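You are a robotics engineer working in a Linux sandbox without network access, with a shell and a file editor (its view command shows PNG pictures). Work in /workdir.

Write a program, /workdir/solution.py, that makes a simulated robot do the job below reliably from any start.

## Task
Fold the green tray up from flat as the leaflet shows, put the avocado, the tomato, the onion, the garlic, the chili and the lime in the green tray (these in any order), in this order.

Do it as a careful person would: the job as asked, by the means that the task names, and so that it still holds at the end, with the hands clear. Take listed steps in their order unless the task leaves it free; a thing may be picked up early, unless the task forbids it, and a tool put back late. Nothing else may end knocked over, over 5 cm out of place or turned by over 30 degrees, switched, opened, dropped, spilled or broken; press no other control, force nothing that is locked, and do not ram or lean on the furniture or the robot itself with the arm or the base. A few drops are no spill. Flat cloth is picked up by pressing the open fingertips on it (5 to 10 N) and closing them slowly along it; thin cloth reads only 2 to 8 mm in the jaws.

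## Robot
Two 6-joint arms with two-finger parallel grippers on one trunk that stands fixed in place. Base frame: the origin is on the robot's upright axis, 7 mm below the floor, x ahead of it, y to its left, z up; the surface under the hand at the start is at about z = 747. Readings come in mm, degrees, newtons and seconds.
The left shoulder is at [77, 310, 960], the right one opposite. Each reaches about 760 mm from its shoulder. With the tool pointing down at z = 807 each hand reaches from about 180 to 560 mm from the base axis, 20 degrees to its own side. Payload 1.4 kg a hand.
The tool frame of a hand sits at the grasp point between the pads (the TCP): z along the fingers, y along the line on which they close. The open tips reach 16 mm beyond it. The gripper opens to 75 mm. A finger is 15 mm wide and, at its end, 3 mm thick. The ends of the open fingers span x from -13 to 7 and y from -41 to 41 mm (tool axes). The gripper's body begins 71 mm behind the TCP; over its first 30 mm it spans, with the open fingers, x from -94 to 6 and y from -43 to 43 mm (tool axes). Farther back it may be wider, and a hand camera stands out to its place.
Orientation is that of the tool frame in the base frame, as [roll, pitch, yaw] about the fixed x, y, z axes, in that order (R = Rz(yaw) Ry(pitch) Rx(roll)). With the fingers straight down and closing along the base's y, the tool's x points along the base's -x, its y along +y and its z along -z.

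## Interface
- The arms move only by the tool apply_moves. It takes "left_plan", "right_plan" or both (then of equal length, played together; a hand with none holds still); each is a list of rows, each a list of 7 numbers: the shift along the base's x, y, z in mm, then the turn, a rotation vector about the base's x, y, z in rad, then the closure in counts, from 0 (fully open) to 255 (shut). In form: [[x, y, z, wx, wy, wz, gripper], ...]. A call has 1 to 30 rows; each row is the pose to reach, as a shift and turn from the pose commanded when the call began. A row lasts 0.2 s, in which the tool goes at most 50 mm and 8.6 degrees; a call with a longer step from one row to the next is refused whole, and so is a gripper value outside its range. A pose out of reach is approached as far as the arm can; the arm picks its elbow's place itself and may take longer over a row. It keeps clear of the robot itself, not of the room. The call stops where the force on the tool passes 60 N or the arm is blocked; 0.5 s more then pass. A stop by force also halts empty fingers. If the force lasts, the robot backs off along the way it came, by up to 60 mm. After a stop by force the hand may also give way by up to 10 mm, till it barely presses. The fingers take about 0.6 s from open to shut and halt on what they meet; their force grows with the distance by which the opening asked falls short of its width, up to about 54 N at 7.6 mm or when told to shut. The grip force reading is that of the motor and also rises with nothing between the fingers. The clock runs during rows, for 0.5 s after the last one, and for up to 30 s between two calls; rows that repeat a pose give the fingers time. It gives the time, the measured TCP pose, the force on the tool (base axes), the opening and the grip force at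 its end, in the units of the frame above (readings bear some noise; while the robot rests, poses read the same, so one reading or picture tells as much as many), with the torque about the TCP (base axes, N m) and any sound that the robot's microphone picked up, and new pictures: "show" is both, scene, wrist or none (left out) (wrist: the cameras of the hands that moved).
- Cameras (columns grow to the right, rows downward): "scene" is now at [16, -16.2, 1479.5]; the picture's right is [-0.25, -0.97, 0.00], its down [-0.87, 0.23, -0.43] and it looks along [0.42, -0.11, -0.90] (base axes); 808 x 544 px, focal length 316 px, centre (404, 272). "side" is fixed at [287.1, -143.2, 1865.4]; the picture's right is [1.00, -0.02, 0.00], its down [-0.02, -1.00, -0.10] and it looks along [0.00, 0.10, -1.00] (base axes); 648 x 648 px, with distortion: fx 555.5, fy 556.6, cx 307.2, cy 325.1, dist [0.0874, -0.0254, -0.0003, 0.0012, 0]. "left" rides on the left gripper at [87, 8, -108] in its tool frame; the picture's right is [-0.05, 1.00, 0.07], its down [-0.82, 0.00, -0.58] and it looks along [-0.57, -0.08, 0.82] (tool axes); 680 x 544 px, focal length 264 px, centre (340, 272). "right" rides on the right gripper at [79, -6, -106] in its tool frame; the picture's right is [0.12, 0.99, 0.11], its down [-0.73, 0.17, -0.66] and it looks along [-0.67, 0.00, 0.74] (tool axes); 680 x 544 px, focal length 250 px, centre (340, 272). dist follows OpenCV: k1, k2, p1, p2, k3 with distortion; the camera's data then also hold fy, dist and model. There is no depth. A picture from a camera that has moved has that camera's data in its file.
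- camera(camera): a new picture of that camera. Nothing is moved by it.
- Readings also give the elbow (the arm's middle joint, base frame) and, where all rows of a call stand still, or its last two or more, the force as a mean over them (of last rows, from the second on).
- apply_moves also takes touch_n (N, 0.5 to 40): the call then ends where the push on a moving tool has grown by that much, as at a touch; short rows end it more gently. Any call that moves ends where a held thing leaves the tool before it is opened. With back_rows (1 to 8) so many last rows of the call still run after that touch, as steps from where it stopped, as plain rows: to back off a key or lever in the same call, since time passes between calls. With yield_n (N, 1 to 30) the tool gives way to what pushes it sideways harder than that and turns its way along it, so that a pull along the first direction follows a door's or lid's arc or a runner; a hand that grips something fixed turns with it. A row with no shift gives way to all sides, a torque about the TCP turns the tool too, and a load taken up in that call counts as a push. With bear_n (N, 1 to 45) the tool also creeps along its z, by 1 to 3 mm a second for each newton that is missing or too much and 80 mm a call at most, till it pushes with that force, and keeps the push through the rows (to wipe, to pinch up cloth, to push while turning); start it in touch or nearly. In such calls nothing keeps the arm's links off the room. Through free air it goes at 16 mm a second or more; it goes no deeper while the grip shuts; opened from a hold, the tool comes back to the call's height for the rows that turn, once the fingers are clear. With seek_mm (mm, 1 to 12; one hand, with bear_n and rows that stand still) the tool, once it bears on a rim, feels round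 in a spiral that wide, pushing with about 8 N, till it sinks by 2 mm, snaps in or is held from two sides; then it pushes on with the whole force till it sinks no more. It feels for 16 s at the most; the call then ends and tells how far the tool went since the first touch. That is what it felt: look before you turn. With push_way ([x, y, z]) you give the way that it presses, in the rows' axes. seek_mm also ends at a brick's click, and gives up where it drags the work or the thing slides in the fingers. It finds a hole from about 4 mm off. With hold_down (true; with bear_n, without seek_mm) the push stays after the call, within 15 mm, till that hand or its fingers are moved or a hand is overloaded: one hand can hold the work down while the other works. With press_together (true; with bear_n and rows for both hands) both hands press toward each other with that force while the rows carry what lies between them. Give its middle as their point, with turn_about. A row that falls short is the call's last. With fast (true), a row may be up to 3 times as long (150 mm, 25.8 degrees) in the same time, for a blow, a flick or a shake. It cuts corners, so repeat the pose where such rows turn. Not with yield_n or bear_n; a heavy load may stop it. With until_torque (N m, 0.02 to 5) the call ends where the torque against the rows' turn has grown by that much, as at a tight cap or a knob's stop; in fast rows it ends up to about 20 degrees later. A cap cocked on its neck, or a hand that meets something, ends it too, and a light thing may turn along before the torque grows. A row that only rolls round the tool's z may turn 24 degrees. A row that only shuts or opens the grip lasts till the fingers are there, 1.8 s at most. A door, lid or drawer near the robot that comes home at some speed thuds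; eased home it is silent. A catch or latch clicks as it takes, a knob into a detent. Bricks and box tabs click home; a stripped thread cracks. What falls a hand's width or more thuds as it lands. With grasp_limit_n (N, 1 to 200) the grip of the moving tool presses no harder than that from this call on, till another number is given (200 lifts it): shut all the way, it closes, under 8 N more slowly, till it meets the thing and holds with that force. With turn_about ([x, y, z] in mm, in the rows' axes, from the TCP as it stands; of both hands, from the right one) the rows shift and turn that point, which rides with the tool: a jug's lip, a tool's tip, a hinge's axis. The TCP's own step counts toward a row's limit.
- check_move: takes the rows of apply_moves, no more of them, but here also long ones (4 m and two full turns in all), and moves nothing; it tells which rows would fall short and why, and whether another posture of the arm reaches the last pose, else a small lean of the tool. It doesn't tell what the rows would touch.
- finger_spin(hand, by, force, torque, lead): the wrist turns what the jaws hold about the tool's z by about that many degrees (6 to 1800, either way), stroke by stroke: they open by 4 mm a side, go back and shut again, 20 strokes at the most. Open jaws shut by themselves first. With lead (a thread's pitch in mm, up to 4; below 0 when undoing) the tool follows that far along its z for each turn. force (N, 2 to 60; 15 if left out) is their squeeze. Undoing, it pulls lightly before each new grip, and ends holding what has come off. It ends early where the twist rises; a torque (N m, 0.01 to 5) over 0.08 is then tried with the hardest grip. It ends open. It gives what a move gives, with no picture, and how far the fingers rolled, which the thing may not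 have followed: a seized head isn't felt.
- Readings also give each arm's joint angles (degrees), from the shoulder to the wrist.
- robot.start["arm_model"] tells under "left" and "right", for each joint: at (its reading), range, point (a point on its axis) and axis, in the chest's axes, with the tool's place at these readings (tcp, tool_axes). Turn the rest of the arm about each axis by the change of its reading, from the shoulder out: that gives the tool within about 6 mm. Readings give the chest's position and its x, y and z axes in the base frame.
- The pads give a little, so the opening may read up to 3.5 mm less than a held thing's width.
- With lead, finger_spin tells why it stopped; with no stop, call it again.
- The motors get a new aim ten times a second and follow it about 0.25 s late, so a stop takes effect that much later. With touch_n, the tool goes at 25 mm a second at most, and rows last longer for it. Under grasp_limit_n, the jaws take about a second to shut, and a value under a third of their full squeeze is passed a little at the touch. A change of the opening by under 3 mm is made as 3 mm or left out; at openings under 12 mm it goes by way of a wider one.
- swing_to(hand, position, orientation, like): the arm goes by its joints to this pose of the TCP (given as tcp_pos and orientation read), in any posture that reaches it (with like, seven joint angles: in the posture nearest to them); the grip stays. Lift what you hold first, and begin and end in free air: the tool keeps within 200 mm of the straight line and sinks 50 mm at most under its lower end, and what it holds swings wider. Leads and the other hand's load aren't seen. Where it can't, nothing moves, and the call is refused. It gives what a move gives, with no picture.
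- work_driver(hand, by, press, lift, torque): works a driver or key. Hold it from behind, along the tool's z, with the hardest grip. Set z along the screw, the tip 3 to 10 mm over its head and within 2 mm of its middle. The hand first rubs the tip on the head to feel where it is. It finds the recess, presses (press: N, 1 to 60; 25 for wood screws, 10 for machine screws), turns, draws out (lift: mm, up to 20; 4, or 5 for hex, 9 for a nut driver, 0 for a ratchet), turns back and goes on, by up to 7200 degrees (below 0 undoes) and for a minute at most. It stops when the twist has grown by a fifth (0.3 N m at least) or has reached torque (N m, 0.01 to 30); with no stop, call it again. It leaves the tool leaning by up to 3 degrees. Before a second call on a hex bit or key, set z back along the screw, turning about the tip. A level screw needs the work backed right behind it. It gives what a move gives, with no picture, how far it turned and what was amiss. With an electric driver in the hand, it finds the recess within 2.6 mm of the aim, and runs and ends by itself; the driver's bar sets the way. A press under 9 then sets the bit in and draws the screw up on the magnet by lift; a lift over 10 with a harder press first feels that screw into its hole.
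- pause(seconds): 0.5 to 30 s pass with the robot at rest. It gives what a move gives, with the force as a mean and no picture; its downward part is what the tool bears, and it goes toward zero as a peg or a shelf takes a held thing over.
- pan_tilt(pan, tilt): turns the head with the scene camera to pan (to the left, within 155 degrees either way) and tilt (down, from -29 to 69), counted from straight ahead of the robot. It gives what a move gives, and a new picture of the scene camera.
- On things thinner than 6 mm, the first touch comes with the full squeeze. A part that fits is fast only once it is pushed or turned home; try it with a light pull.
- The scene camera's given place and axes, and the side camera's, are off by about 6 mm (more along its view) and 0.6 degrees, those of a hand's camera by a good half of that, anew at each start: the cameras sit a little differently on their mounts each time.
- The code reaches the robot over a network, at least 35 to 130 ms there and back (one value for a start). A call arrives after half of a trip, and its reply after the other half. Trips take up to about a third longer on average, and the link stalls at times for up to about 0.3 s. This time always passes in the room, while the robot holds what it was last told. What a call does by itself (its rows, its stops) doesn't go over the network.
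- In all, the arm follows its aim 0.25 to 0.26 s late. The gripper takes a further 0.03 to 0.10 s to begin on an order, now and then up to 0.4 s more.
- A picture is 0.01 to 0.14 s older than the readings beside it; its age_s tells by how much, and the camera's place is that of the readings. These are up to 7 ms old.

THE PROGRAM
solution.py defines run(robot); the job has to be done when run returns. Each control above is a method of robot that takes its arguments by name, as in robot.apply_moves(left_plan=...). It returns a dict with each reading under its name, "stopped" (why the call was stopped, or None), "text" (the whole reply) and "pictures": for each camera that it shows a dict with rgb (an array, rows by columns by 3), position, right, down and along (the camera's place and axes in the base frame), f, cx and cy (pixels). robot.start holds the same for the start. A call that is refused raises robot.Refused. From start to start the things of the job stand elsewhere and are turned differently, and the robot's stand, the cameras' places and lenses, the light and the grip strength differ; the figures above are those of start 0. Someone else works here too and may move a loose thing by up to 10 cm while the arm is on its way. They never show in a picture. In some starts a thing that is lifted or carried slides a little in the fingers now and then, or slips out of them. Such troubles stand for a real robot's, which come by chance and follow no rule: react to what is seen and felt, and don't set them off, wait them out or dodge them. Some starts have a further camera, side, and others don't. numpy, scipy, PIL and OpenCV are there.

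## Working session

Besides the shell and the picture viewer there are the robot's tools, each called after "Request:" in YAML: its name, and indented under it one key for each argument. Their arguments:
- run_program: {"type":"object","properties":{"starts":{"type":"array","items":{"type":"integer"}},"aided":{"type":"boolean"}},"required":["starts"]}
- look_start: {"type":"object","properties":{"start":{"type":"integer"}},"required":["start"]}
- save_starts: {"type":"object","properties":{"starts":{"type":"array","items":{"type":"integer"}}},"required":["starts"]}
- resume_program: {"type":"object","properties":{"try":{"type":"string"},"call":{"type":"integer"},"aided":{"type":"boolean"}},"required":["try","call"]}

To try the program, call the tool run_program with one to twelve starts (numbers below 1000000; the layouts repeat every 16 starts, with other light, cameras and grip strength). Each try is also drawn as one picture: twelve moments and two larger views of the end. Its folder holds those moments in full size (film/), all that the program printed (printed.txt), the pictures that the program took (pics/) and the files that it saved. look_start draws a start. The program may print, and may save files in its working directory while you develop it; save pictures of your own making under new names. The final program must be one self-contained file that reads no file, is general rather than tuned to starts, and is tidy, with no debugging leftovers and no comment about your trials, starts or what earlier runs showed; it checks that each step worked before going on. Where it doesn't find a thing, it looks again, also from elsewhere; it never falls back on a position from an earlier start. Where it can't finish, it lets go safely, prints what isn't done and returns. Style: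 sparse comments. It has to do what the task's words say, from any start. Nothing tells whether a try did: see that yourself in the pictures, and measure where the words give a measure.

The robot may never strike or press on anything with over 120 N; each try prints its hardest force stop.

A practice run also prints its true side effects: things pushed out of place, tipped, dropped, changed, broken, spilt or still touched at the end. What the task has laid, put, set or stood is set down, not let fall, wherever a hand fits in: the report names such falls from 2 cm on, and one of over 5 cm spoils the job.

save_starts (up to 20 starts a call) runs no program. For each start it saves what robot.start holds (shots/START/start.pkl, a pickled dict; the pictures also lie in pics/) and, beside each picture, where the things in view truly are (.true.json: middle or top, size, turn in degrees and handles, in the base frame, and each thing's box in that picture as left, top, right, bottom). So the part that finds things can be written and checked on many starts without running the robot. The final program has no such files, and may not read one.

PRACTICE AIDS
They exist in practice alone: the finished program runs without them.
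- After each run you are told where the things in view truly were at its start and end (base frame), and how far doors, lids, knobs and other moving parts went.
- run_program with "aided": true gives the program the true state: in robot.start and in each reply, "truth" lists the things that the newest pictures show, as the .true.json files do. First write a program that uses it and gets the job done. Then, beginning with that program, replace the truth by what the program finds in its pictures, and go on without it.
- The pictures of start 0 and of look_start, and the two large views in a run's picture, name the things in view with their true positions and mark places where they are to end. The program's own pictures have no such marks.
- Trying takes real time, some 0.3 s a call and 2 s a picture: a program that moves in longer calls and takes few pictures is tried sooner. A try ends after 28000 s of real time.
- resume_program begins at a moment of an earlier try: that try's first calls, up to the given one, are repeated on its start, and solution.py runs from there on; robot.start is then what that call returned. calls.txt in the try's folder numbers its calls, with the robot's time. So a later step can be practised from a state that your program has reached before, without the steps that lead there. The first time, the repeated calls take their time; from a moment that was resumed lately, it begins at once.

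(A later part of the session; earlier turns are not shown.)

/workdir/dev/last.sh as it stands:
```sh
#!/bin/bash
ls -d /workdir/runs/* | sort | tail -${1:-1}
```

View /workdir/view/a.png

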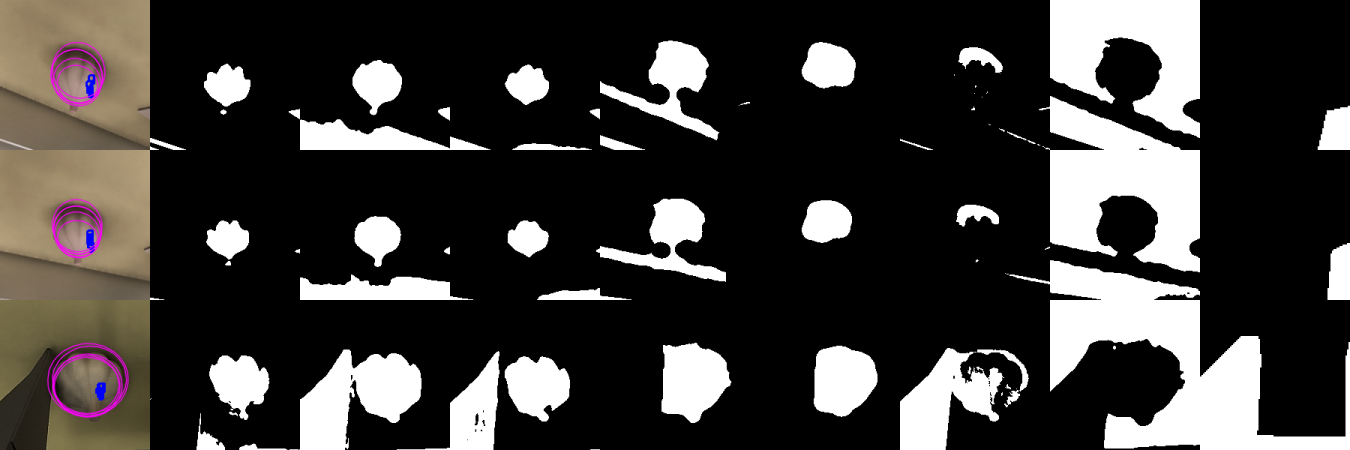

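Request:
resume_program:
  try: "114_start122"
  call: 498
  aided: true

```text
start 122: the program ran to its end; ended at 978 s after 34 calls; force stops 0; side effects: none; picture: runs/130_start122/film.png
truly, at the start (base frame, mm): green tray middle [402.0, 30.0, 750.0], turned 86.0 degrees; avocado middle [606.0, 376.0, 776.0], turned -167.0 degrees; green tray inside top [398.0, 30.0, 751.0], turned 86.0 degrees; tomato middle [584.0, -265.0, 771.0], turned -143.0 degrees; onion middle [479.0, -236.0, 776.0], turned -64.0 degrees; garlic middle [785.0, -288.0, 770.0], turned -114.0 degrees; chili middle [340.0, 423.0, 759.0], turned 67.0 degrees; lime middle [604.0, 471.0, 769.0], turned 18.0 degrees; green tray left inner wall middle [387.0, -189.0, 750.0], turned to 0.0 degrees (shut 90.0, open 0.0); green tray left wall top middle [389.0, -160.0, 750.0], turned to 0.0 degrees (shut 90.0, open 0.0); green tray left back ear middle [279.0, -132.0, 750.0], turned to 0.0 degrees (shut 90.0, open 0.0); green tray right back ear middle [302.0, 206.0, 750.0], turned to 0.0 degrees (shut 90.0, open 0.0); green tray right inner wall middle [417.0, 248.0, 750.0], turned to 0.0 degrees (shut 90.0, open 0.0); green tray left outer wall middle [391.0, -130.0, 750.0], turned to 0.0 degrees (shut 90.0, open 0.0); green tray right wall top middle [415.0, 219.0, 750.0], turned to 0.0 degrees (shut 90.0, open 0.0); green tray right outer wall middle [413.0, 189.0, 750.0], turned to 0.0 degrees (shut 90.0, open 0.0)
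truly, at the end (base frame, mm): green tray middle [376.0, 51.0, 750.0], turned 93.0 degrees; avocado middle [323.0, 113.0, 779.0], turned 126.0 degrees; green tray inside top [373.0, 50.0, 751.0], turned 93.0 degrees; tomato middle [417.0, -12.0, 774.0], turned -144.0 degrees; onion middle [345.0, -15.0, 779.0], turned -70.0 degrees; garlic middle [363.0, 40.0, 773.0], turned 2.0 degrees; chili middle [406.0, 137.0, 762.0], turned 8.0 degrees; lime middle [411.0, 95.0, 772.0], turned -118.0 degrees; green tray right wall top middle [369.0, 181.0, 803.0], turned to 90.9 degrees (shut 90.0, open 0.0); green tray right outer wall middle [369.0, 184.0, 777.0], turned to 89.5 degrees (shut 90.0, open 0.0); green tray right inner wall middle [369.0, 177.0, 777.0], turned to 88.4 degrees (shut 90.0, open 0.0); green tray right front ear middle [416.0, 183.0, 776.0], turned to 89.7 degrees (shut 90.0, open 0.0); green tray left wall top middle [384.0, -79.0, 803.0], turned to 89.9 degrees (shut 90.0, open 0.0); green tray left outer wall middle [384.0, -83.0, 777.0], turned to 89.5 degrees (shut 90.0, open 0.0)
truly, parts that move: green tray left inner wall turns from 90 (shut) to 0 (open) degrees: 0 at the start, 0 to 89.4 on the way, 89.4 at the end; green tray left wall top turns from 90 (shut) to 0 (open) degrees: 0 at the start, 0 to 89.9 on the way, 89.9 at the end; green tray left back ear turns from 90 (shut) to 0 (open) degrees: 0 at the start, 0 to 0 on the way, 0 at the end; green tray right back ear turns from 90 (shut) to 0 (open) degrees: 0 at the start, 0 to 89.7 on the way, 89.7 at the end; green tray right inner wall turns from 90 (shut) to 0 (open) degrees: 0 at the start, 0 to 88.4 on the way, 88.4 at the end; green tray left outer wall turns from 90 (shut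) to 0 (open) degrees: 0 at the start, 0 to 89.5 on the way, 89.5 at the end; green tray right wall top turns from 90 (shut) to 0 (open) degrees: 0 at the start, 0 to 90.9 on the way, 90.9 at the end; green tray right outer wall turns from 90 (shut) to 0 (open) degrees: 0 at the start, 0 to 89.5 on the way, 89.5 at the end
```

```bash
cd /workdir && cat $(dev/last.sh 1)/log.txt | sed 's/A\[.* g\[/g[/; s/ L\[.*//' | cut -c1-110; cat src/*.py > solution.py; awk 'length>120' solution.py; python3 -m pyflakes solution.py 2>&1 | head; python3 -c "import solution"; rm -rf src_131; cp -r src src_131
```

```text
#500 survey T [383,50,749,3]  g[2,-7]0.5
#503 ~sees [-12,-6] [48,48] z-12 in[63,22,100] 1.2
#506 ~lower [705,-295,751] lean38 yaw0 w75 [2,1,1] F[0,-1,1] 
#507 ~felt 4 F[2,0,9]
#510 ~sees [-11,-3] [49,52] z-12 in[39,9,111] 1.2
#513 ~lower [781,-292,777] lean56 yaw6 w75 [1,-1,0] F[-4,0,0] 
#518 pick garlic w45.5 48.0 [-3,0,3]
#520 ~sight_tray r ok T[384  53 749   3] tip[ 28 -13 101] w46 F[-2 -2  0]
#523 ~lower [-18,-4,28] lean0 yaw120 w46 [5,-9,4] F[0,-1,8] 
#530 survey T [384,53,749,3]  A[-2,2]1.3 C[-9,-8]2.1 G[0,1]1.2
python3.13: No module named pyflakes
```

Request:
run_program:
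  starts: [176,177,178,179,180,181,182,183,184,185,186,188]

```text
start 176: the program ran to its end; ended at 891 s after 498 calls; force stops 0; side effects: none; picture: runs/131_start176/film.png
truly, at the start (base frame, mm): green tray middle [370.0, -15.0, 748.0], turned -85.0 degrees; avocado middle [597.0, 242.0, 775.0], turned 74.0 degrees; green tray inside top [374.0, -14.0, 750.0], turned -85.0 degrees; tomato middle [350.0, -342.0, 767.0], turned -90.0 degrees; onion middle [455.0, -477.0, 772.0], turned -125.0 degrees; garlic middle [223.0, -307.0, 768.0], turned -151.0 degrees; chili middle [387.0, 342.0, 758.0], turned -102.0 degrees; lime middle [492.0, 311.0, 770.0], turned 25.0 degrees; green tray left outer wall middle [357.0, 145.0, 748.0], turned to 0.0 degrees (shut 90.0, open 0.0); green tray left wall top middle [354.0, 175.0, 748.0], turned to 0.0 degrees (shut 90.0, open 0.0); green tray left front ear middle [244.0, 145.0, 748.0], turned to 0.0 degrees (shut 90.0, open 0.0); green tray left inner wall middle [352.0, 204.0, 748.0], turned to 0.0 degrees (shut 90.0, open 0.0); green tray right front ear middle [272.0, -192.0, 748.0], turned to 0.0 degrees (shut 90.0, open 0.0); green tray right outer wall middle [383.0, -174.0, 748.0], turned to 0.0 degrees (shut 90.0, open 0.0); green tray right wall top middle [385.0, -204.0, 748.0], turned to 0.0 degrees (shut 90.0, open 0.0); green tray front wall middle [257.0, -24.0, 748.0], turned to 0.0 degrees (shut 90.0, open 0.0)
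truly, at the end (base frame, mm): green tray middle [378.0, -24.0, 748.0], turned -91.0 degrees; avocado middle [347.0, 38.0, 778.0], turned -32.0 degrees; green tray inside top [382.0, -24.0, 750.0], turned -91.0 degrees; tomato middle [341.0, -106.0, 770.0], turned 18.0 degrees; onion middle [412.0, -88.0, 775.0], turned -103.0 degrees; garlic middle [405.0, -28.0, 771.0], turned -44.0 degrees; chili middle [412.0, 49.0, 761.0], turned 61.0 degrees; lime middle [332.0, -35.0, 773.0], turned 3.0 degrees; green tray right wall top middle [375.0, -154.0, 801.0], turned to 90.8 degrees (shut 90.0, open 0.0); green tray right front ear middle [327.0, -153.0, 774.0], turned to 89.7 degrees (shut 90.0, open 0.0); green tray right outer wall middle [375.0, -157.0, 775.0], turned to 89.5 degrees (shut 90.0, open 0.0); green tray right inner wall middle [375.0, -150.0, 775.0], turned to 88.4 degrees (shut 90.0, open 0.0); green tray right back ear middle [422.0, -155.0, 774.0], turned to 89.7 degrees (shut 90.0, open 0.0); green tray left wall top middle [381.0, 106.0, 802.0], turned to 88.5 degrees (shut 90.0, open 0.0); green tray left front ear middle [333.0, 107.0, 774.0], turned to 89.7 degrees (shut 90.0, open 0.0); green tray left outer wall middle [381.0, 110.0, 775.0], turned to 89.5 degrees (shut 90.0, open 0.0)
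truly, parts that move: green tray left outer wall turns from 90 (shut) to 0 (open) degrees: 0 at the start, 0 to 92.1 on the way, 89.5 at the end; green tray left wall top turns from 90 (shut) to 0 (open) degrees: 0 at the start, 0 to 98 on the way, 88.5 at the end; green tray left front ear turns from 90 (shut) to 0 (open) degrees: 0 at the start, -0.9 to 152.7 on the way, 89.7 at the end; green tray left inner wall turns from 90 (shut) to 0 (open) degrees: 0 at the start, 0 to 110 on the way, 90.7 at the end; green tray right front ear turns from 90 (shut) to 0 (open) degrees: 0 at the start, -12.2 to 155 on the way, 89.7 at the end; green tray right outer wall turns from 90 (shut) to 0 (open) degrees: 0 at the start, 0 to 90.5 on the way, 89.5 at the end; green tray right wall top turns from 90 (shut) to 0 (open) degrees: 0 at the start, 0 to 98.9 on the way, 90.8 at the end; green tray front wall turns from 90 (shut) to 0 (open) degrees: 0 at the start, 0 to 140.5 on the way, 89.4 at the end
The tray is folded and packed.

start 177: the program ran to its end; ended at 898 s after 492 calls; force stops 0; side effects: none; picture: runs/131_start177/film.png
truly, at the start (base frame, mm): green tray middle [446.0, 11.0, 746.0], turned -64.0 degrees; avocado middle [643.0, 235.0, 771.0], turned -98.0 degrees; green tray inside top [450.0, 13.0, 747.0], turned -64.0 degrees; tomato middle [520.0, -429.0, 763.0], turned -92.0 degrees; onion middle [410.0, -456.0, 769.0], turned 20.0 degrees; garlic middle [759.0, -372.0, 766.0], turned -17.0 degrees; chili middle [523.0, 235.0, 755.0], turned -115.0 degrees; lime middle [500.0, 404.0, 765.0], turned -1.0 degrees; green tray left inner wall middle [350.0, 208.0, 746.0], turned to 0.0 degrees (shut 90.0, open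 0.0); green tray left wall top middle [363.0, 182.0, 746.0], turned to 0.0 degrees (shut 90.0, open 0.0); green tray left back ear middle [473.0, 212.0, 746.0], turned to 0.0 degrees (shut 90.0, open 0.0); green tray left outer wall middle [376.0, 155.0, 746.0], turned to 0.0 degrees (shut 90.0, open 0.0); green tray left front ear middle [272.0, 114.0, 746.0], turned to 0.0 degrees (shut 90.0, open 0.0); green tray right front ear middle [420.0, -190.0, 746.0], turned to 0.0 degrees (shut 90.0, open 0.0)
truly, at the end (base frame, mm): green tray middle [385.0, -17.0, 746.0], turned -82.0 degrees; avocado middle [407.0, 59.0, 774.0], turned -76.0 degrees; green tray inside top [389.0, -17.0, 747.0], turned -82.0 degrees; tomato middle [344.0, -92.0, 766.0], turned -68.0 degrees; onion middle [426.0, -98.0, 772.0], turned 142.0 degrees; garlic middle [434.0, -52.0, 769.0], turned 119.0 degrees; chili middle [334.0, 53.0, 758.0], turned 162.0 degrees; lime middle [333.0, -2.0, 768.0], turned 5.0 degrees; green tray right front ear middle [357.0, -153.0, 771.0], turned to 89.7 degrees (shut 90.0, open 0.0); green tray right wall top middle [404.0, -146.0, 799.0], turned to 90.3 degrees (shut 90.0, open 0.0); green tray right outer wall middle [405.0, -149.0, 772.0], turned to 89.5 degrees (shut 90.0, open 0.0); green tray right inner wall middle [404.0, -142.0, 773.0], turned to 88.9 degrees (shut 90.0, open 0.0); green tray left wall top middle [366.0, 111.0, 799.0], turned to 89.2 degrees (shut 90.0, open 0.0); green tray left outer wall middle [365.0, 115.0, 772.0], turned to 89.5 degrees (shut 90.0, open 0.0); green tray right back ear middle [451.0, -139.0, 771.0], turned to 89.7 degrees (shut 90.0, open 0.0); green tray left front ear middle [319.0, 104.0, 771.0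], turned to 89.7 degrees (shut 90.0, open 0.0)
truly, parts that move: green tray left inner wall turns from 90 (shut) to 0 (open) degrees: 0 at the start, 0 to 109.9 on the way, 90 at the end; green tray left wall top turns from 90 (shut) to 0 (open) degrees: 0 at the start, 0 to 99.2 on the way, 89.2 at the end; green tray left back ear turns from 90 (shut) to 0 (open) degrees: 0 at the start, -22.3 to 156.7 on the way, 89.7 at the end; green tray left outer wall turns from 90 (shut) to 0 (open) degrees: 0 at the start, 0 to 92.2 on the way, 89.5 at the end; green tray left front ear turns from 90 (shut) to 0 (open) degrees: 0 at the start, -0.8 to 152.8 on the way, 89.7 at the end; green tray right front ear turns from 90 (shut) to 0 (open) degrees: 0 at the start, -14.6 to 154.7 on the way, 89.7 at the end; green tray right inner wall turns from 90 (shut) to 0 (open) degrees: 0 at the start, 0 to 109.4 on the way, 88.9 at the end; green tray front wall turns from 90 (shut) to 0 (open) degrees: 0 at the start, 0 to 141.7 on the way, 89.4 at the end
The tray is folded and packed.

start 178: the program ran to its end; ended at 1001 s after 567 calls; force stops 0; side effects: none; picture: runs/131_start178/film.png
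truly, at the start (base frame, mm): green tray middle [333.0, 113.0, 732.0], turned -84.0 degrees; avocado middle [451.0, 402.0, 758.0], turned -3.0 degrees; green tray inside top [337.0, 114.0, 733.0], turned -84.0 degrees; tomato middle [592.0, -202.0, 750.0], turned -70.0 degrees; onion middle [442.0, -235.0, 758.0], turned 167.0 degrees; garlic middle [426.0, -323.0, 752.0], turned -28.0 degrees; chili middle [333.0, 551.0, 741.0], turned 34.0 degrees; lime middle [361.0, 417.0, 753.0], turned -49.0 degrees; green tray left inner wall middle [310.0, 331.0, 732.0], turned to 0.0 degrees (shut 90.0, open 0.0); green tray left wall top middle [313.0, 302.0, 732.0], turned to 0.0 degrees (shut 90.0, open 0.0); green tray left outer wall middle [316.0, 273.0, 732.0], turned to 0.0 degrees (shut 90.0, open 0.0); green tray right inner wall middle [357.0, -105.0, 732.0], turned to 0.0 degrees (shut 90.0, open 0.0); green tray left front ear middle [204.0, 270.0, 732.0], turned to 0.0 degrees (shut 90.0, open 0.0); green tray left back ear middle [427.0, 293.0, 732.0], turned to 0.0 degrees (shut 90.0, open 0.0); green tray right wall top middle [353.0, -75.0, 732.0], turned to 0.0 degrees (shut 90.0, open 0.0); green tray right front ear middle [240.0, -67.0, 732.0], turned to 0.0 degrees (shut 90.0, open 0.0)
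truly, at the end (base frame, mm): green tray middle [389.0, 71.0, 732.0], turned -91.0 degrees; avocado middle [360.0, 144.0, 761.0], turned -29.0 degrees; green tray inside top [393.0, 71.0, 733.0], turned -91.0 degrees; tomato middle [345.0, 69.0, 753.0], turned -33.0 degrees; onion middle [345.0, 3.0, 761.0], turned 156.0 degrees; garlic middle [417.0, -11.0, 755.0], turned 74.0 degrees; chili middle [427.0, 80.0, 744.0], turned 0.0 degrees; lime middle [427.0, 159.0, 756.0], turned -132.0 degrees; green tray left wall top middle [392.0, 201.0, 785.0], turned to 89.9 degrees (shut 90.0, open 0.0); green tray left front ear middle [345.0, 202.0, 757.0], turned to 89.7 degrees (shut 90.0, open 0.0); green tray left outer wall middle [392.0, 205.0, 758.0], turned to 89.5 degrees (shut 90.0, open 0.0); green tray left inner wall middle [392.0, 197.0, 759.0], turned to 89.3 degrees (shut 90.0, open 0.0); green tray left back ear middle [440.0, 200.0, 757.0], turned to 89.7 degrees (shut 90.0, open 0.0); green tray front wall middle [303.0, 73.0, 758.0], turned to 89.4 degrees (shut 90.0, open 0.0)
truly, parts that move: green tray left inner wall turns from 90 (shut) to 0 (open) degrees: 0 at the start, 0 to 107.9 on the way, 89.3 at the end; green tray left wall top turns from 90 (shut) to 0 (open) degrees: 0 at the start, 0 to 99.5 on the way, 89.9 at the end; green tray left outer wall turns from 90 (shut) to 0 (open) degrees: 0 at the start, 0 to 93.2 on the way, 89.5 at the end; green tray right inner wall turns from 90 (shut) to 0 (open) degrees: 0 at the start, 0 to 108.9 on the way, 88.3 at the end; green tray left front ear turns from 90 (shut) to 0 (open) degrees: 0 at the start, -13.3 to 155.6 on the way, 89.7 at the end; green tray left back ear turns from 90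 (shut) to 0 (open) degrees: 0 at the start, -24 to 158.2 on the way, 89.7 at the end; green tray right wall top turns from 90 (shut) to 0 (open) degrees: 0 at the start, 0 to 100 on the way, 90.9 at the end; green tray right front ear turns from 90 (shut) to 0 (open) degrees: 0 at the start, -13.3 to 153.9 on the way, 89.7 at the end
Looking again: the chili slipped out of the fingers.
The tray is folded and packed.

start 179: the program ran to its end; ended at 900 s after 506 calls; force stops 0; side effects: none; picture: runs/131_start179/film.png
truly, at the start (base frame, mm): green tray middle [382.0, -29.0, 746.0], turned 94.0 degrees; avocado middle [399.0, 370.0, 772.0], turned 105.0 degrees; green tray inside top [378.0, -29.0, 748.0], turned 94.0 degrees; tomato middle [398.0, -356.0, 766.0], turned -92.0 degrees; onion middle [302.0, -308.0, 774.0], turned 109.0 degrees; garlic middle [579.0, -528.0, 766.0], turned 151.0 degrees; chili middle [569.0, 189.0, 754.0], turned -22.0 degrees; lime middle [351.0, 259.0, 766.0], turned 17.0 degrees; green tray right back ear middle [258.0, 132.0, 746.0], turned to 0.0 degrees (shut 90.0, open 0.0); green tray right outer wall middle [370.0, 131.0, 746.0], turned to 0.0 degrees (shut 90.0, open 0.0); green tray right wall top middle [368.0, 161.0, 746.0], turned to 0.0 degrees (shut 90.0, open 0.0); green tray left back ear middle [283.0, -206.0, 746.0], turned to 0.0 degrees (shut 90.0, open 0.0); green tray right inner wall middle [365.0, 190.0, 746.0], turned to 0.0 degrees (shut 90.0, open 0.0); green tray left outer wall middle [394.0, -188.0, 746.0], turned to 0.0 degrees (shut 90.0, open 0.0); green tray left wall top middle [396.0, -218.0, 746.0], turned to 0.0 degrees (shut 90.0, open 0.0); green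 tray back wall middle [269.0, -37.0, 746.0], turned to 0.0 degrees (shut 90.0, open 0.0)
truly, at the end (base frame, mm): green tray middle [391.0, -39.0, 746.0], turned 99.0 degrees; avocado middle [358.0, 14.0, 775.0], turned -15.0 degrees; green tray inside top [387.0, -39.0, 748.0], turned 99.0 degrees; tomato middle [372.0, -127.0, 769.0], turned 26.0 degrees; onion middle [445.0, -103.0, 777.0], turned 119.0 degrees; garlic middle [341.0, -59.0, 769.0], turned -135.0 degrees; chili middle [431.0, -16.0, 757.0], turned -116.0 degrees; lime middle [409.0, 46.0, 769.0], turned -107.0 degrees; green tray left back ear middle [364.0, -175.0, 772.0], turned to 89.7 degrees (shut 90.0, open 0.0); green tray left wall top middle [411.0, -167.0, 799.0], turned to 92.7 degrees (shut 90.0, open 0.0); green tray left outer wall middle [411.0, -171.0, 773.0], turned to 89.5 degrees (shut 90.0, open 0.0); green tray left inner wall middle [410.0, -164.0, 773.0], turned to 86.5 degrees (shut 90.0, open 0.0); green tray left front ear middle [458.0, -160.0, 772.0], turned to 89.7 degrees (shut 90.0, open 0.0); green tray right wall top middle [370.0, 90.0, 799.0], turned to 89.5 degrees (shut 90.0, open 0.0); green tray right outer wall middle [370.0, 93.0, 773.0], turned to 89.5 degrees (shut 90.0, open 0.0); green tray right back ear middle [323.0, 82.0, 772.0], turned to 89.7 degrees (shut 90.0, open 0.0)
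truly, parts that move: green tray right back ear turns from 90 (shut) to 0 (open) degrees: 0 at the start, -10.6 to 152.8 on the way, 89.7 at the end; green tray right outer wall turns from 90 (shut) to 0 (open) degrees: 0 at the start, 0 to 92.9 on the way, 89.5 at the end; green tray right wall top turns from 90 (shut) to 0 (open) degrees: 0 at the start, 0 to 98.7 on the way, 89.5 at the end; green tray left back ear turns from 90 (shut) to 0 (open) degrees: 0 at the start, -10.6 to 154.9 on the way, 89.7 at the end; green tray right inner wall turns from 90 (shut) to 0 (open) degrees: 0 at the start, 0 to 109.5 on the way, 89.7 at the end; green tray left outer wall turns from 90 (shut) to 0 (open) degrees: 0 at the start, 0 to 90.5 on the way, 89.5 at the end; green tray left wall top turns from 90 (shut) to 0 (open) degrees: 0 at the start, 0 to 98.4 on the way, 92.7 at the end; green tray back wall turns from 90 (shut) to 0 (open) degrees: 0 at the start, 0 to 139.8 on the way, 89.4 at the end
The tray is folded and packed.

start 180: the program ran to its end; ended at 1015 s after 577 calls; force stops 0; side effects: none; picture: runs/131_start180/film.png
truly, at the start (base frame, mm): green tray middle [331.0, 140.0, 746.0], turned -53.0 degrees; avocado middle [529.0, 498.0, 771.0], turned 78.0 degrees; green tray inside top [335.0, 142.0, 748.0], turned -53.0 degrees; tomato middle [549.0, -183.0, 764.0], turned -92.0 degrees; onion middle [644.0, -305.0, 772.0], turned 61.0 degrees; garlic middle [343.0, -215.0, 766.0], turned -149.0 degrees; chili middle [297.0, 494.0, 756.0], turned 114.0 degrees; lime middle [399.0, 489.0, 768.0], turned -35.0 degrees; green tray left back ear middle [321.0, 342.0, 746.0], turned to 0.0 degrees (shut 90.0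, open 0.0); green tray front wall middle [241.0, 72.0, 746.0], turned to 0.0 degrees (shut 90.0, open 0.0); green tray right front ear middle [342.0, -63.0, 746.0], turned to 0.0 degrees (shut 90.0, open 0.0); green tray left outer wall middle [236.0, 268.0, 746.0], turned to 0.0 degrees (shut 90.0, open 0.0); green tray left wall top middle [218.0, 292.0, 746.0], turned to 0.0 degrees (shut 90.0, open 0.0); green tray left inner wall middle [201.0, 316.0, 746.0], turned to 0.0 degrees (shut 90.0, open 0.0); green tray right outer wall middle [427.0, 11.0, 746.0], turned to 0.0 degrees (shut 90.0, open 0.0); green tray right wall top middle [444.0, -13.0, 746.0], turned to 0.0 degrees (shut 90.0, open 0.0)
truly, at the end (base frame, mm): green tray middle [372.0, 72.0, 746.0], turned -83.0 degrees; avocado middle [337.0, 131.0, 774.0], turned -18.0 degrees; green tray inside top [376.0, 72.0, 748.0], turned -83.0 degrees; tomato middle [351.0, -15.0, 767.0], turned -18.0 degrees; onion middle [392.0, 79.0, 775.0], turned 37.0 degrees; garlic middle [426.0, 12.0, 769.0], turned -159.0 degrees; chili middle [405.0, 146.0, 759.0], turned -78.0 degrees; lime middle [333.0, 61.0, 771.0], turned -34.0 degrees; green tray left wall top middle [357.0, 201.0, 799.0], turned to 90.2 degrees (shut 90.0, open 0.0); green tray left outer wall middle [356.0, 205.0, 773.0], turned to 89.5 degrees (shut 90.0, open 0.0); green tray left front ear middle [310.0, 196.0, 772.0], turned to 89.7 degrees (shut 90.0, open 0.0); green tray left inner wall middle [357.0, 198.0, 773.0], turned to 89.1 degrees (shut 90.0, open 0.0); green tray left back ear middle [404.0, 207.0, 772.0], turned to 89.7 degrees (shut 90.0, open 0.0)
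truly, parts that move: green tray left back ear turns from 90 (shut) to 0 (open) degrees: 0 at the start, -22.9 to 156.3 on the way, 89.7 at the end; green tray front wall turns from 90 (shut) to 0 (open) degrees: 0 at the start, 0 to 141.4 on the way, 89.4 at the end; green tray right front ear turns from 90 (shut) to 0 (open) degrees: 0 at the start, -14 to 153 on the way, 89.7 at the end; green tray left outer wall turns from 90 (shut) to 0 (open) degrees: 0 at the start, 0 to 92.5 on the way, 89.5 at the end; green tray left wall top turns from 90 (shut) to 0 (open) degrees: 0 at the start, 0 to 98.3 on the way, 90.2 at the end; green tray left inner wall turns from 90 (shut) to 0 (open) degrees: 0 at the start, 0 to 110 on the way, 89.1 at the end; green tray right outer wall turns from 90 (shut) to 0 (open) degrees: 0 at the start, -0.1 to 90.5 on the way, 89.5 at the end; green tray right wall top turns from 90 (shut) to 0 (open) degrees: 0 at the start, 0 to 98.8 on the way, 89.9 at the end
The tray is folded and packed.

start 181: the program ran to its end; ended at 989 s after 530 calls; force stops 1, the hardest at 60 N; side effects: none; picture: runs/131_start181/film.png
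truly, at the start (base frame, mm): green tray middle [444.0, 46.0, 738.0], turned 75.0 degrees; avocado middle [274.0, 443.0, 765.0], turned 54.0 degrees; green tray inside top [440.0, 47.0, 740.0], turned 75.0 degrees; tomato middle [691.0, -188.0, 757.0], turned -44.0 degrees; onion middle [778.0, -310.0, 765.0], turned 145.0 degrees; garlic middle [543.0, -276.0, 759.0], turned -124.0 degrees; chili middle [344.0, 343.0, 748.0], turned -121.0 degrees; lime middle [560.0, 506.0, 758.0], turned 15.0 degrees; green tray right back ear middle [379.0, 237.0, 738.0], turned to 0.0 degrees (shut 90.0, open 0.0); green tray right outer wall middle [484.0, 200.0, 738.0], turned to 0.0 degrees (shut 90.0, open 0.0); green tray right wall top middle [492.0, 229.0, 738.0], turned to 0.0 degrees (shut 90.0, open 0.0); green tray right inner wall middle [499.0, 258.0, 738.0], turned to 0.0 degrees (shut 90.0, open 0.0); green tray back wall middle [334.0, 74.0, 738.0], turned to 0.0 degrees (shut 90.0, open 0.0); green tray right front ear middle [595.0, 181.0, 738.0], turned to 0.0 degrees (shut 90.0, open 0.0); green tray left inner wall middle [389.0, -167.0, 738.0], turned to 0.0 degrees (shut 90.0, open 0.0); green tray front wall middle [553.0, 17.0, 738.0], turned to 0.0 degrees (shut 90.0, open 0.0)
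truly, at the end (base frame, mm): green tray middle [380.0, 45.0, 738.0], turned 91.0 degrees; avocado middle [351.0, 105.0, 768.0], turned -28.0 degrees; green tray inside top [376.0, 45.0, 740.0], turned 91.0 degrees; tomato middle [407.0, -22.0, 760.0], turned -44.0 degrees; onion middle [422.0, 34.0, 768.0], turned -102.0 degrees; garlic middle [354.0, -39.0, 762.0], turned -26.0 degrees; chili middle [423.0, 121.0, 751.0], turned 95.0 degrees; lime middle [329.0, 43.0, 761.0], turned -37.0 degrees; green tray right wall top middle [379.0, 175.0, 791.0], turned to 91.1 degrees (shut 90.0, open 0.0); green tray right back ear middle [331.0, 174.0, 764.0], turned to 89.7 degrees (shut 90.0, open 0.0); green tray right outer wall middle [379.0, 178.0, 765.0], turned to 89.5 degrees (shut 90.0, open 0.0); green tray right inner wall middle [379.0, 171.0, 765.0], turned to 88.1 degrees (shut 90.0, open 0.0); green tray right front ear middle [426.0, 175.0, 764.0], turned to 89.7 degrees (shut 90.0, open 0.0); green tray left wall top middle [382.0, -85.0, 791.0], turned to 90.9 degrees (shut 90.0, open 0.0); green tray left back ear middle [334.0, -86.0, 764.0], turned to 89.7 degrees (shut 90.0, open 0.0); green tray left outer wall middle [382.0, -89.0, 765.0], turned to 89.5 degrees (shut 90.0, open 0.0)
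truly, parts that move: green tray right back ear turns from 90 (shut) to 0 (open) degrees: 0 at the start, -11 to 153.4 on the way, 89.7 at the end; green tray right outer wall turns from 90 (shut) to 0 (open) degrees: 0 at the start, 0 to 95.7 on the way, 89.5 at the end; green tray right wall top turns from 90 (shut) to 0 (open) degrees: 0 at the start, 0 to 99.6 on the way, 91.1 at the end; green tray right inner wall turns from 90 (shut) to 0 (open) degrees: 0 at the start, 0 to 109.7 on the way, 88.1 at the end; green tray back wall turns from 90 (shut) to 0 (open) degrees: 0 at the start, 0 to 139.9 on the way, 89.3 at the end; green tray right front ear turns from 90 (shut) to 0 (open) degrees: 0 at the start, -14.1 to 156.4 on the way, 89.7 at the end; green tray left inner wall turns from 90 (shut) to 0 (open) degrees: 0 at the start, 0 to 109.5 on the way, 88.4 at the end; green tray front wall turns from 90 (shut) to 0 (open) degrees: 0 at the start, 0 to 141.4 on the way, 89.3 at the end
Beginning a step anew: stopped in row 14 (left hand): the force on the tool passed its limit at 60 N (the readings are from after the stop); the commanded pose is now the measured one.
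The tray is folded and packed.

start 182: the program ran to its end; ended at 886 s after 496 calls; force stops 0; side effects: none; picture: runs/131_start182/film.png
truly, at the start (base frame, mm): green tray middle [393.0, -8.0, 735.0], turned -68.0 degrees; avocado middle [553.0, 333.0, 761.0], turned -124.0 degrees; green tray inside top [397.0, -6.0, 737.0], turned -68.0 degrees; tomato middle [610.0, -233.0, 754.0], turned -93.0 degrees; onion middle [467.0, -336.0, 760.0], turned 80.0 degrees; garlic middle [562.0, -420.0, 755.0], turned -166.0 degrees; chili middle [215.0, 333.0, 744.0], turned -28.0 degrees; lime middle [367.0, 326.0, 756.0], turned 6.0 degrees; green tray left wall top middle [322.0, 168.0, 735.0], turned to 0.0 degrees (shut 90.0, open 0.0); green tray left outer wall middle [333.0, 140.0, 735.0], turned to 0.0 degrees (shut 90.0, open 0.0); green tray left inner wall middle [311.0, 195.0, 735.0], turned to 0.0 degrees (shut 90.0, open 0.0); green tray left back ear middle [433.0, 191.0, 735.0], turned to 0.0 degrees (shut 90.0, open 0.0); green tray left front ear middle [226.0, 107.0, 735.0], turned to 0.0 degrees (shut 90.0, open 0.0); green tray back wall middle [498.0, 35.0, 735.0], turned to 0.0 degrees (shut 90.0, open 0.0); green tray front wall middle [288.0, -50.0, 735.0], turned to 0.0 degrees (shut 90.0, open 0.0); green tray right front ear middle [353.0, -207.0, 735.0], turned to 0.0 degrees (shut 90.0, open 0.0)
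truly, at the end (base frame, mm): green tray middle [378.0, 4.0, 735.0], turned -90.0 degrees; avocado middle [397.0, 75.0, 764.0], turned -180.0 degrees; green tray inside top [382.0, 4.0, 737.0], turned -90.0 degrees; tomato middle [353.0, -16.0, 757.0], turned 10.0 degrees; onion middle [358.0, -81.0, 763.0], turned 170.0 degrees; garlic middle [424.0, -65.0, 758.0], turned -106.0 degrees; chili middle [420.0, 13.0, 747.0], turned 0.0 degrees; lime middle [327.0, 47.0, 759.0], turned 1.0 degrees; green tray left wall top middle [377.0, 134.0, 788.0], turned to 89.7 degrees (shut 90.0, open 0.0); green tray left front ear middle [330.0, 133.0, 761.0], turned to 89.7 degrees (shut 90.0, open 0.0); green tray left outer wall middle [377.0, 137.0, 762.0], turned to 89.5 degrees (shut 90.0, open 0.0); green tray right wall top middle [379.0, -127.0, 788.0], turned to 90.1 degrees (shut 90.0, open 0.0); green tray left inner wall middle [377.0, 130.0, 762.0], turned to 89.5 degrees (shut 90.0, open 0.0); green tray right front ear middle [331.0, -127.0, 761.0], turned to 89.7 degrees (shut 90.0, open 0.0); green tray right outer wall middle [379.0, -130.0, 762.0], turned to 89.5 degrees (shut 90.0, open 0.0); green tray left back ear middle [425.0, 134.0, 761.0], turned to 89.7 degrees (shut 90.0, open 0.0)
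truly, parts that move: green tray left wall top turns from 90 (shut) to 0 (open) degrees: 0 at the start, 0 to 98.8 on the way, 89.7 at the end; green tray left outer wall turns from 90 (shut) to 0 (open) degrees: 0 at the start, 0 to 92 on the way, 89.5 at the end; green tray left inner wall turns from 90 (shut) to 0 (open) degrees: 0 at the start, 0 to 109.9 on the way, 89.5 at the end; green tray left back ear turns from 90 (shut) to 0 (open) degrees: 0 at the start, -26.5 to 156.7 on the way, 89.7 at the end; green tray left front ear turns from 90 (shut) to 0 (open) degrees: 0 at the start, -10.9 to 154.1 on the way, 89.7 at the end; green tray back wall turns from 90 (shut) to 0 (open) degrees: 0 at the start, 0 to 145.7 on the way, 89.4 at the end; green tray front wall turns from 90 (shut) to 0 (open) degrees: 0 at the start, 0 to 139.9 on the way, 89.4 at the end; green tray right front ear turns from 90 (shut) to 0 (open) degrees: 0 at the start, -1 to 154.2 on the way, 89.7 at the end
The tray is folded and packed.

start 183: the program ran to its end; ended at 933 s after 521 calls; force stops 0; side effects: none; picture: runs/131_start183/film.png
truly, at the start (base frame, mm): green tray middle [497.0, -57.0, 742.0], turned -93.0 degrees; avocado middle [633.0, 425.0, 768.0], turned -23.0 degrees; green tray inside top [501.0, -58.0, 743.0], turned -93.0 degrees; tomato middle [533.0, -403.0, 761.0], turned -107.0 degrees; onion middle [358.0, -442.0, 767.0], turned -68.0 degrees; garlic middle [367.0, -357.0, 762.0], turned -166.0 degrees; chili middle [453.0, 284.0, 751.0], turned 117.0 degrees; lime middle [572.0, 285.0, 763.0], turned 24.0 degrees; green tray right front ear middle [376.0, -220.0, 742.0], turned to 0.0 degrees (shut 90.0,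 open 0.0); green tray front wall middle [384.0, -51.0, 742.0], turned to 0.0 degrees (shut 90.0, open 0.0); green tray right outer wall middle [488.0, -217.0, 742.0], turned to 0.0 degrees (shut 90.0, open 0.0); green tray right wall top middle [486.0, -247.0, 742.0], turned to 0.0 degrees (shut 90.0, open 0.0); green tray right inner wall middle [484.0, -276.0, 742.0], turned to 0.0 degrees (shut 90.0, open 0.0); green tray left front ear middle [395.0, 118.0, 742.0], turned to 0.0 degrees (shut 90.0, open 0.0); green tray right back ear middle [599.0, -233.0, 742.0], turned to 0.0 degrees (shut 90.0, open 0.0); green tray left outer wall middle [506.0, 102.0, 742.0], turned to 0.0 degrees (shut 90.0, open 0.0)
truly, at the end (base frame, mm): green tray middle [378.0, -48.0, 742.0], turned -92.0 degrees; avocado middle [404.0, 26.0, 771.0], turned -89.0 degrees; green tray inside top [382.0, -48.0, 743.0], turned -92.0 degrees; tomato middle [348.0, -125.0, 764.0], turned 21.0 degrees; onion middle [417.0, -117.0, 770.0], turned -36.0 degrees; garlic middle [412.0, -58.0, 765.0], turned -67.0 degrees; chili middle [333.0, 29.0, 754.0], turned 145.0 degrees; lime middle [321.0, -34.0, 766.0], turned -7.0 degrees; green tray right wall top middle [374.0, -178.0, 795.0], turned to 90.7 degrees (shut 90.0, open 0.0); green tray right front ear middle [327.0, -176.0, 767.0], turned to 89.7 degrees (shut 90.0, open 0.0); green tray right outer wall middle [374.0, -181.0, 768.0], turned to 89.5 degrees (shut 90.0, open 0.0); green tray right inner wall middle [375.0, -174.0, 768.0], turned to 88.5 degrees (shut 90.0, open 0.0); green tray right back ear middle [422.0, -179.0, 767.0], turned to 89.7 degrees (shut 90.0, open 0.0); green tray left wall top middle [382.0, 83.0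, 795.0], turned to 89.4 degrees (shut 90.0, open 0.0); green tray left front ear middle [334.0, 84.0, 767.0], turned to 89.7 degrees (shut 90.0, open 0.0); green tray left outer wall middle [382.0, 86.0, 768.0], turned to 89.5 degrees (shut 90.0, open 0.0)
truly, parts that move: green tray right front ear turns from 90 (shut) to 0 (open) degrees: 0 at the start, -13.6 to 154.6 on the way, 89.7 at the end; green tray front wall turns from 90 (shut) to 0 (open) degrees: 0 at the start, -0.2 to 141.2 on the way, 89.3 at the end; green tray right outer wall turns from 90 (shut) to 0 (open) degrees: 0 at the start, 0 to 90.5 on the way, 89.5 at the end; green tray right wall top turns from 90 (shut) to 0 (open) degrees: 0 at the start, 0 to 98.9 on the way, 90.7 at the end; green tray right inner wall turns from 90 (shut) to 0 (open) degrees: 0 at the start, 0 to 109.4 on the way, 88.5 at the end; green tray left front ear turns from 90 (shut) to 0 (open) degrees: 0 at the start, -13.6 to 154 on the way, 89.7 at the end; green tray right back ear turns from 90 (shut) to 0 (open) degrees: 0 at the start, -25 to 158.5 on the way, 89.7 at the end; green tray left outer wall turns from 90 (shut) to 0 (open) degrees: 0 at the start, 0 to 92.6 on the way, 89.5 at the end
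The tray is folded and packed.

start 184: the program ran to its end; ended at 926 s after 518 calls; force stops 0; side effects: none; picture: runs/131_start184/film.png
truly, at the start (base frame, mm): green tray middle [345.0, 58.0, 749.0], turned -78.0 degrees; avocado middle [688.0, 188.0, 776.0], turned 128.0 degrees; green tray inside top [349.0, 59.0, 751.0], turned -78.0 degrees; tomato middle [532.0, -367.0, 770.0], turned -120.0 degrees; onion middle [513.0, -198.0, 773.0], turned 95.0 degrees; garlic middle [257.0, -401.0, 769.0], turned 173.0 degrees; chili middle [561.0, 274.0, 759.0], turned -8.0 degrees; lime middle [413.0, 361.0, 769.0], turned 1.0 degrees; green tray left inner wall middle [301.0, 273.0, 749.0], turned to 0.0 degrees (shut 90.0, open 0.0); green tray left wall top middle [307.0, 244.0, 749.0], turned to 0.0 degrees (shut 90.0, open 0.0); green tray left outer wall middle [313.0, 215.0, 749.0], turned to 0.0 degrees (shut 90.0, open 0.0); green tray left front ear middle [201.0, 202.0, 749.0], turned to 0.0 degrees (shut 90.0, open 0.0); green tray left back ear middle [420.0, 247.0, 749.0], turned to 0.0 degrees (shut 90.0, open 0.0); green tray right inner wall middle [389.0, -156.0, 749.0], turned to 0.0 degrees (shut 90.0, open 0.0); green tray right front ear middle [269.0, -130.0, 749.0], turned to 0.0 degrees (shut 90.0, open 0.0); green tray right wall top middle [383.0, -128.0, 749.0], turned to 0.0 degrees (shut 90.0, open 0.0)
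truly, at the end (base frame, mm): green tray middle [376.0, 45.0, 749.0], turned -88.0 degrees; avocado middle [379.0, 75.0, 779.0], turned 175.0 degrees; green tray inside top [380.0, 45.0, 751.0], turned -88.0 degrees; tomato middle [331.0, 24.0, 773.0], turned -70.0 degrees; onion middle [356.0, -49.0, 776.0], turned 172.0 degrees; garlic middle [408.0, -24.0, 772.0], turned -159.0 degrees; chili middle [406.0, 131.0, 762.0], turned 0.0 degrees; lime middle [326.0, 119.0, 772.0], turned -6.0 degrees; green tray left wall top middle [371.0, 175.0, 802.0], turned to 89.1 degrees (shut 90.0, open 0.0); green tray left front ear middle [323.0, 173.0, 775.0], turned to 89.7 degrees (shut 90.0, open 0.0); green tray left outer wall middle [371.0, 178.0, 776.0], turned to 89.5 degrees (shut 90.0, open 0.0); green tray left inner wall middle [371.0, 171.0, 776.0], turned to 90.1 degrees (shut 90.0, open 0.0); green tray left back ear middle [418.0, 177.0, 775.0], turned to 89.7 degrees (shut 90.0, open 0.0); green tray right wall top middle [382.0, -85.0, 802.0], turned to 91.4 degrees (shut 90.0, open 0.0); green tray right front ear middle [335.0, -87.0, 775.0], turned to 89.7 degrees (shut 90.0, open 0.0); green tray right outer wall middle [382.0, -88.0, 776.0], turned to 89.5 degrees (shut 90.0, open 0.0)
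truly, parts that move: green tray left inner wall turns from 90 (shut) to 0 (open) degrees: 0 at the start, 0 to 111.2 on the way, 90.1 at the end; green tray left wall top turns from 90 (shut) to 0 (open) degrees: 0 at the start, 0 to 98.8 on the way, 89.1 at the end; green tray left outer wall turns from 90 (shut) to 0 (open) degrees: 0 at the start, 0 to 91.1 on the way, 89.5 at the end; green tray left front ear turns from 90 (shut) to 0 (open) degrees: 0 at the start, -12.9 to 153.4 on the way, 89.7 at the end; green tray left back ear turns from 90 (shut) to 0 (open) degrees: 0 at the start, -27.1 to 155.3 on the way, 89.7 at the end; green tray right inner wall turns from 90 (shut) to 0 (open) degrees: 0 at the start, 0 to 111.3 on the way, 87.8 at the end; green tray right front ear turns from 90 (shut) to 0 (open) degrees: 0 at the start, -12.9 to 153.3 on the way, 89.7 at the end; green tray right wall top turns from 90 (shut) to 0 (open) degrees: 0 at the start, 0 to 99 on the way, 91.4 at the end
Looking again: the jaws missed the tomato.
The tray is folded and packed.

start 185: the program ran to its end; ended at 1097 s after 606 calls; force stops 0; side effects: none; picture: runs/131_start185/film.png
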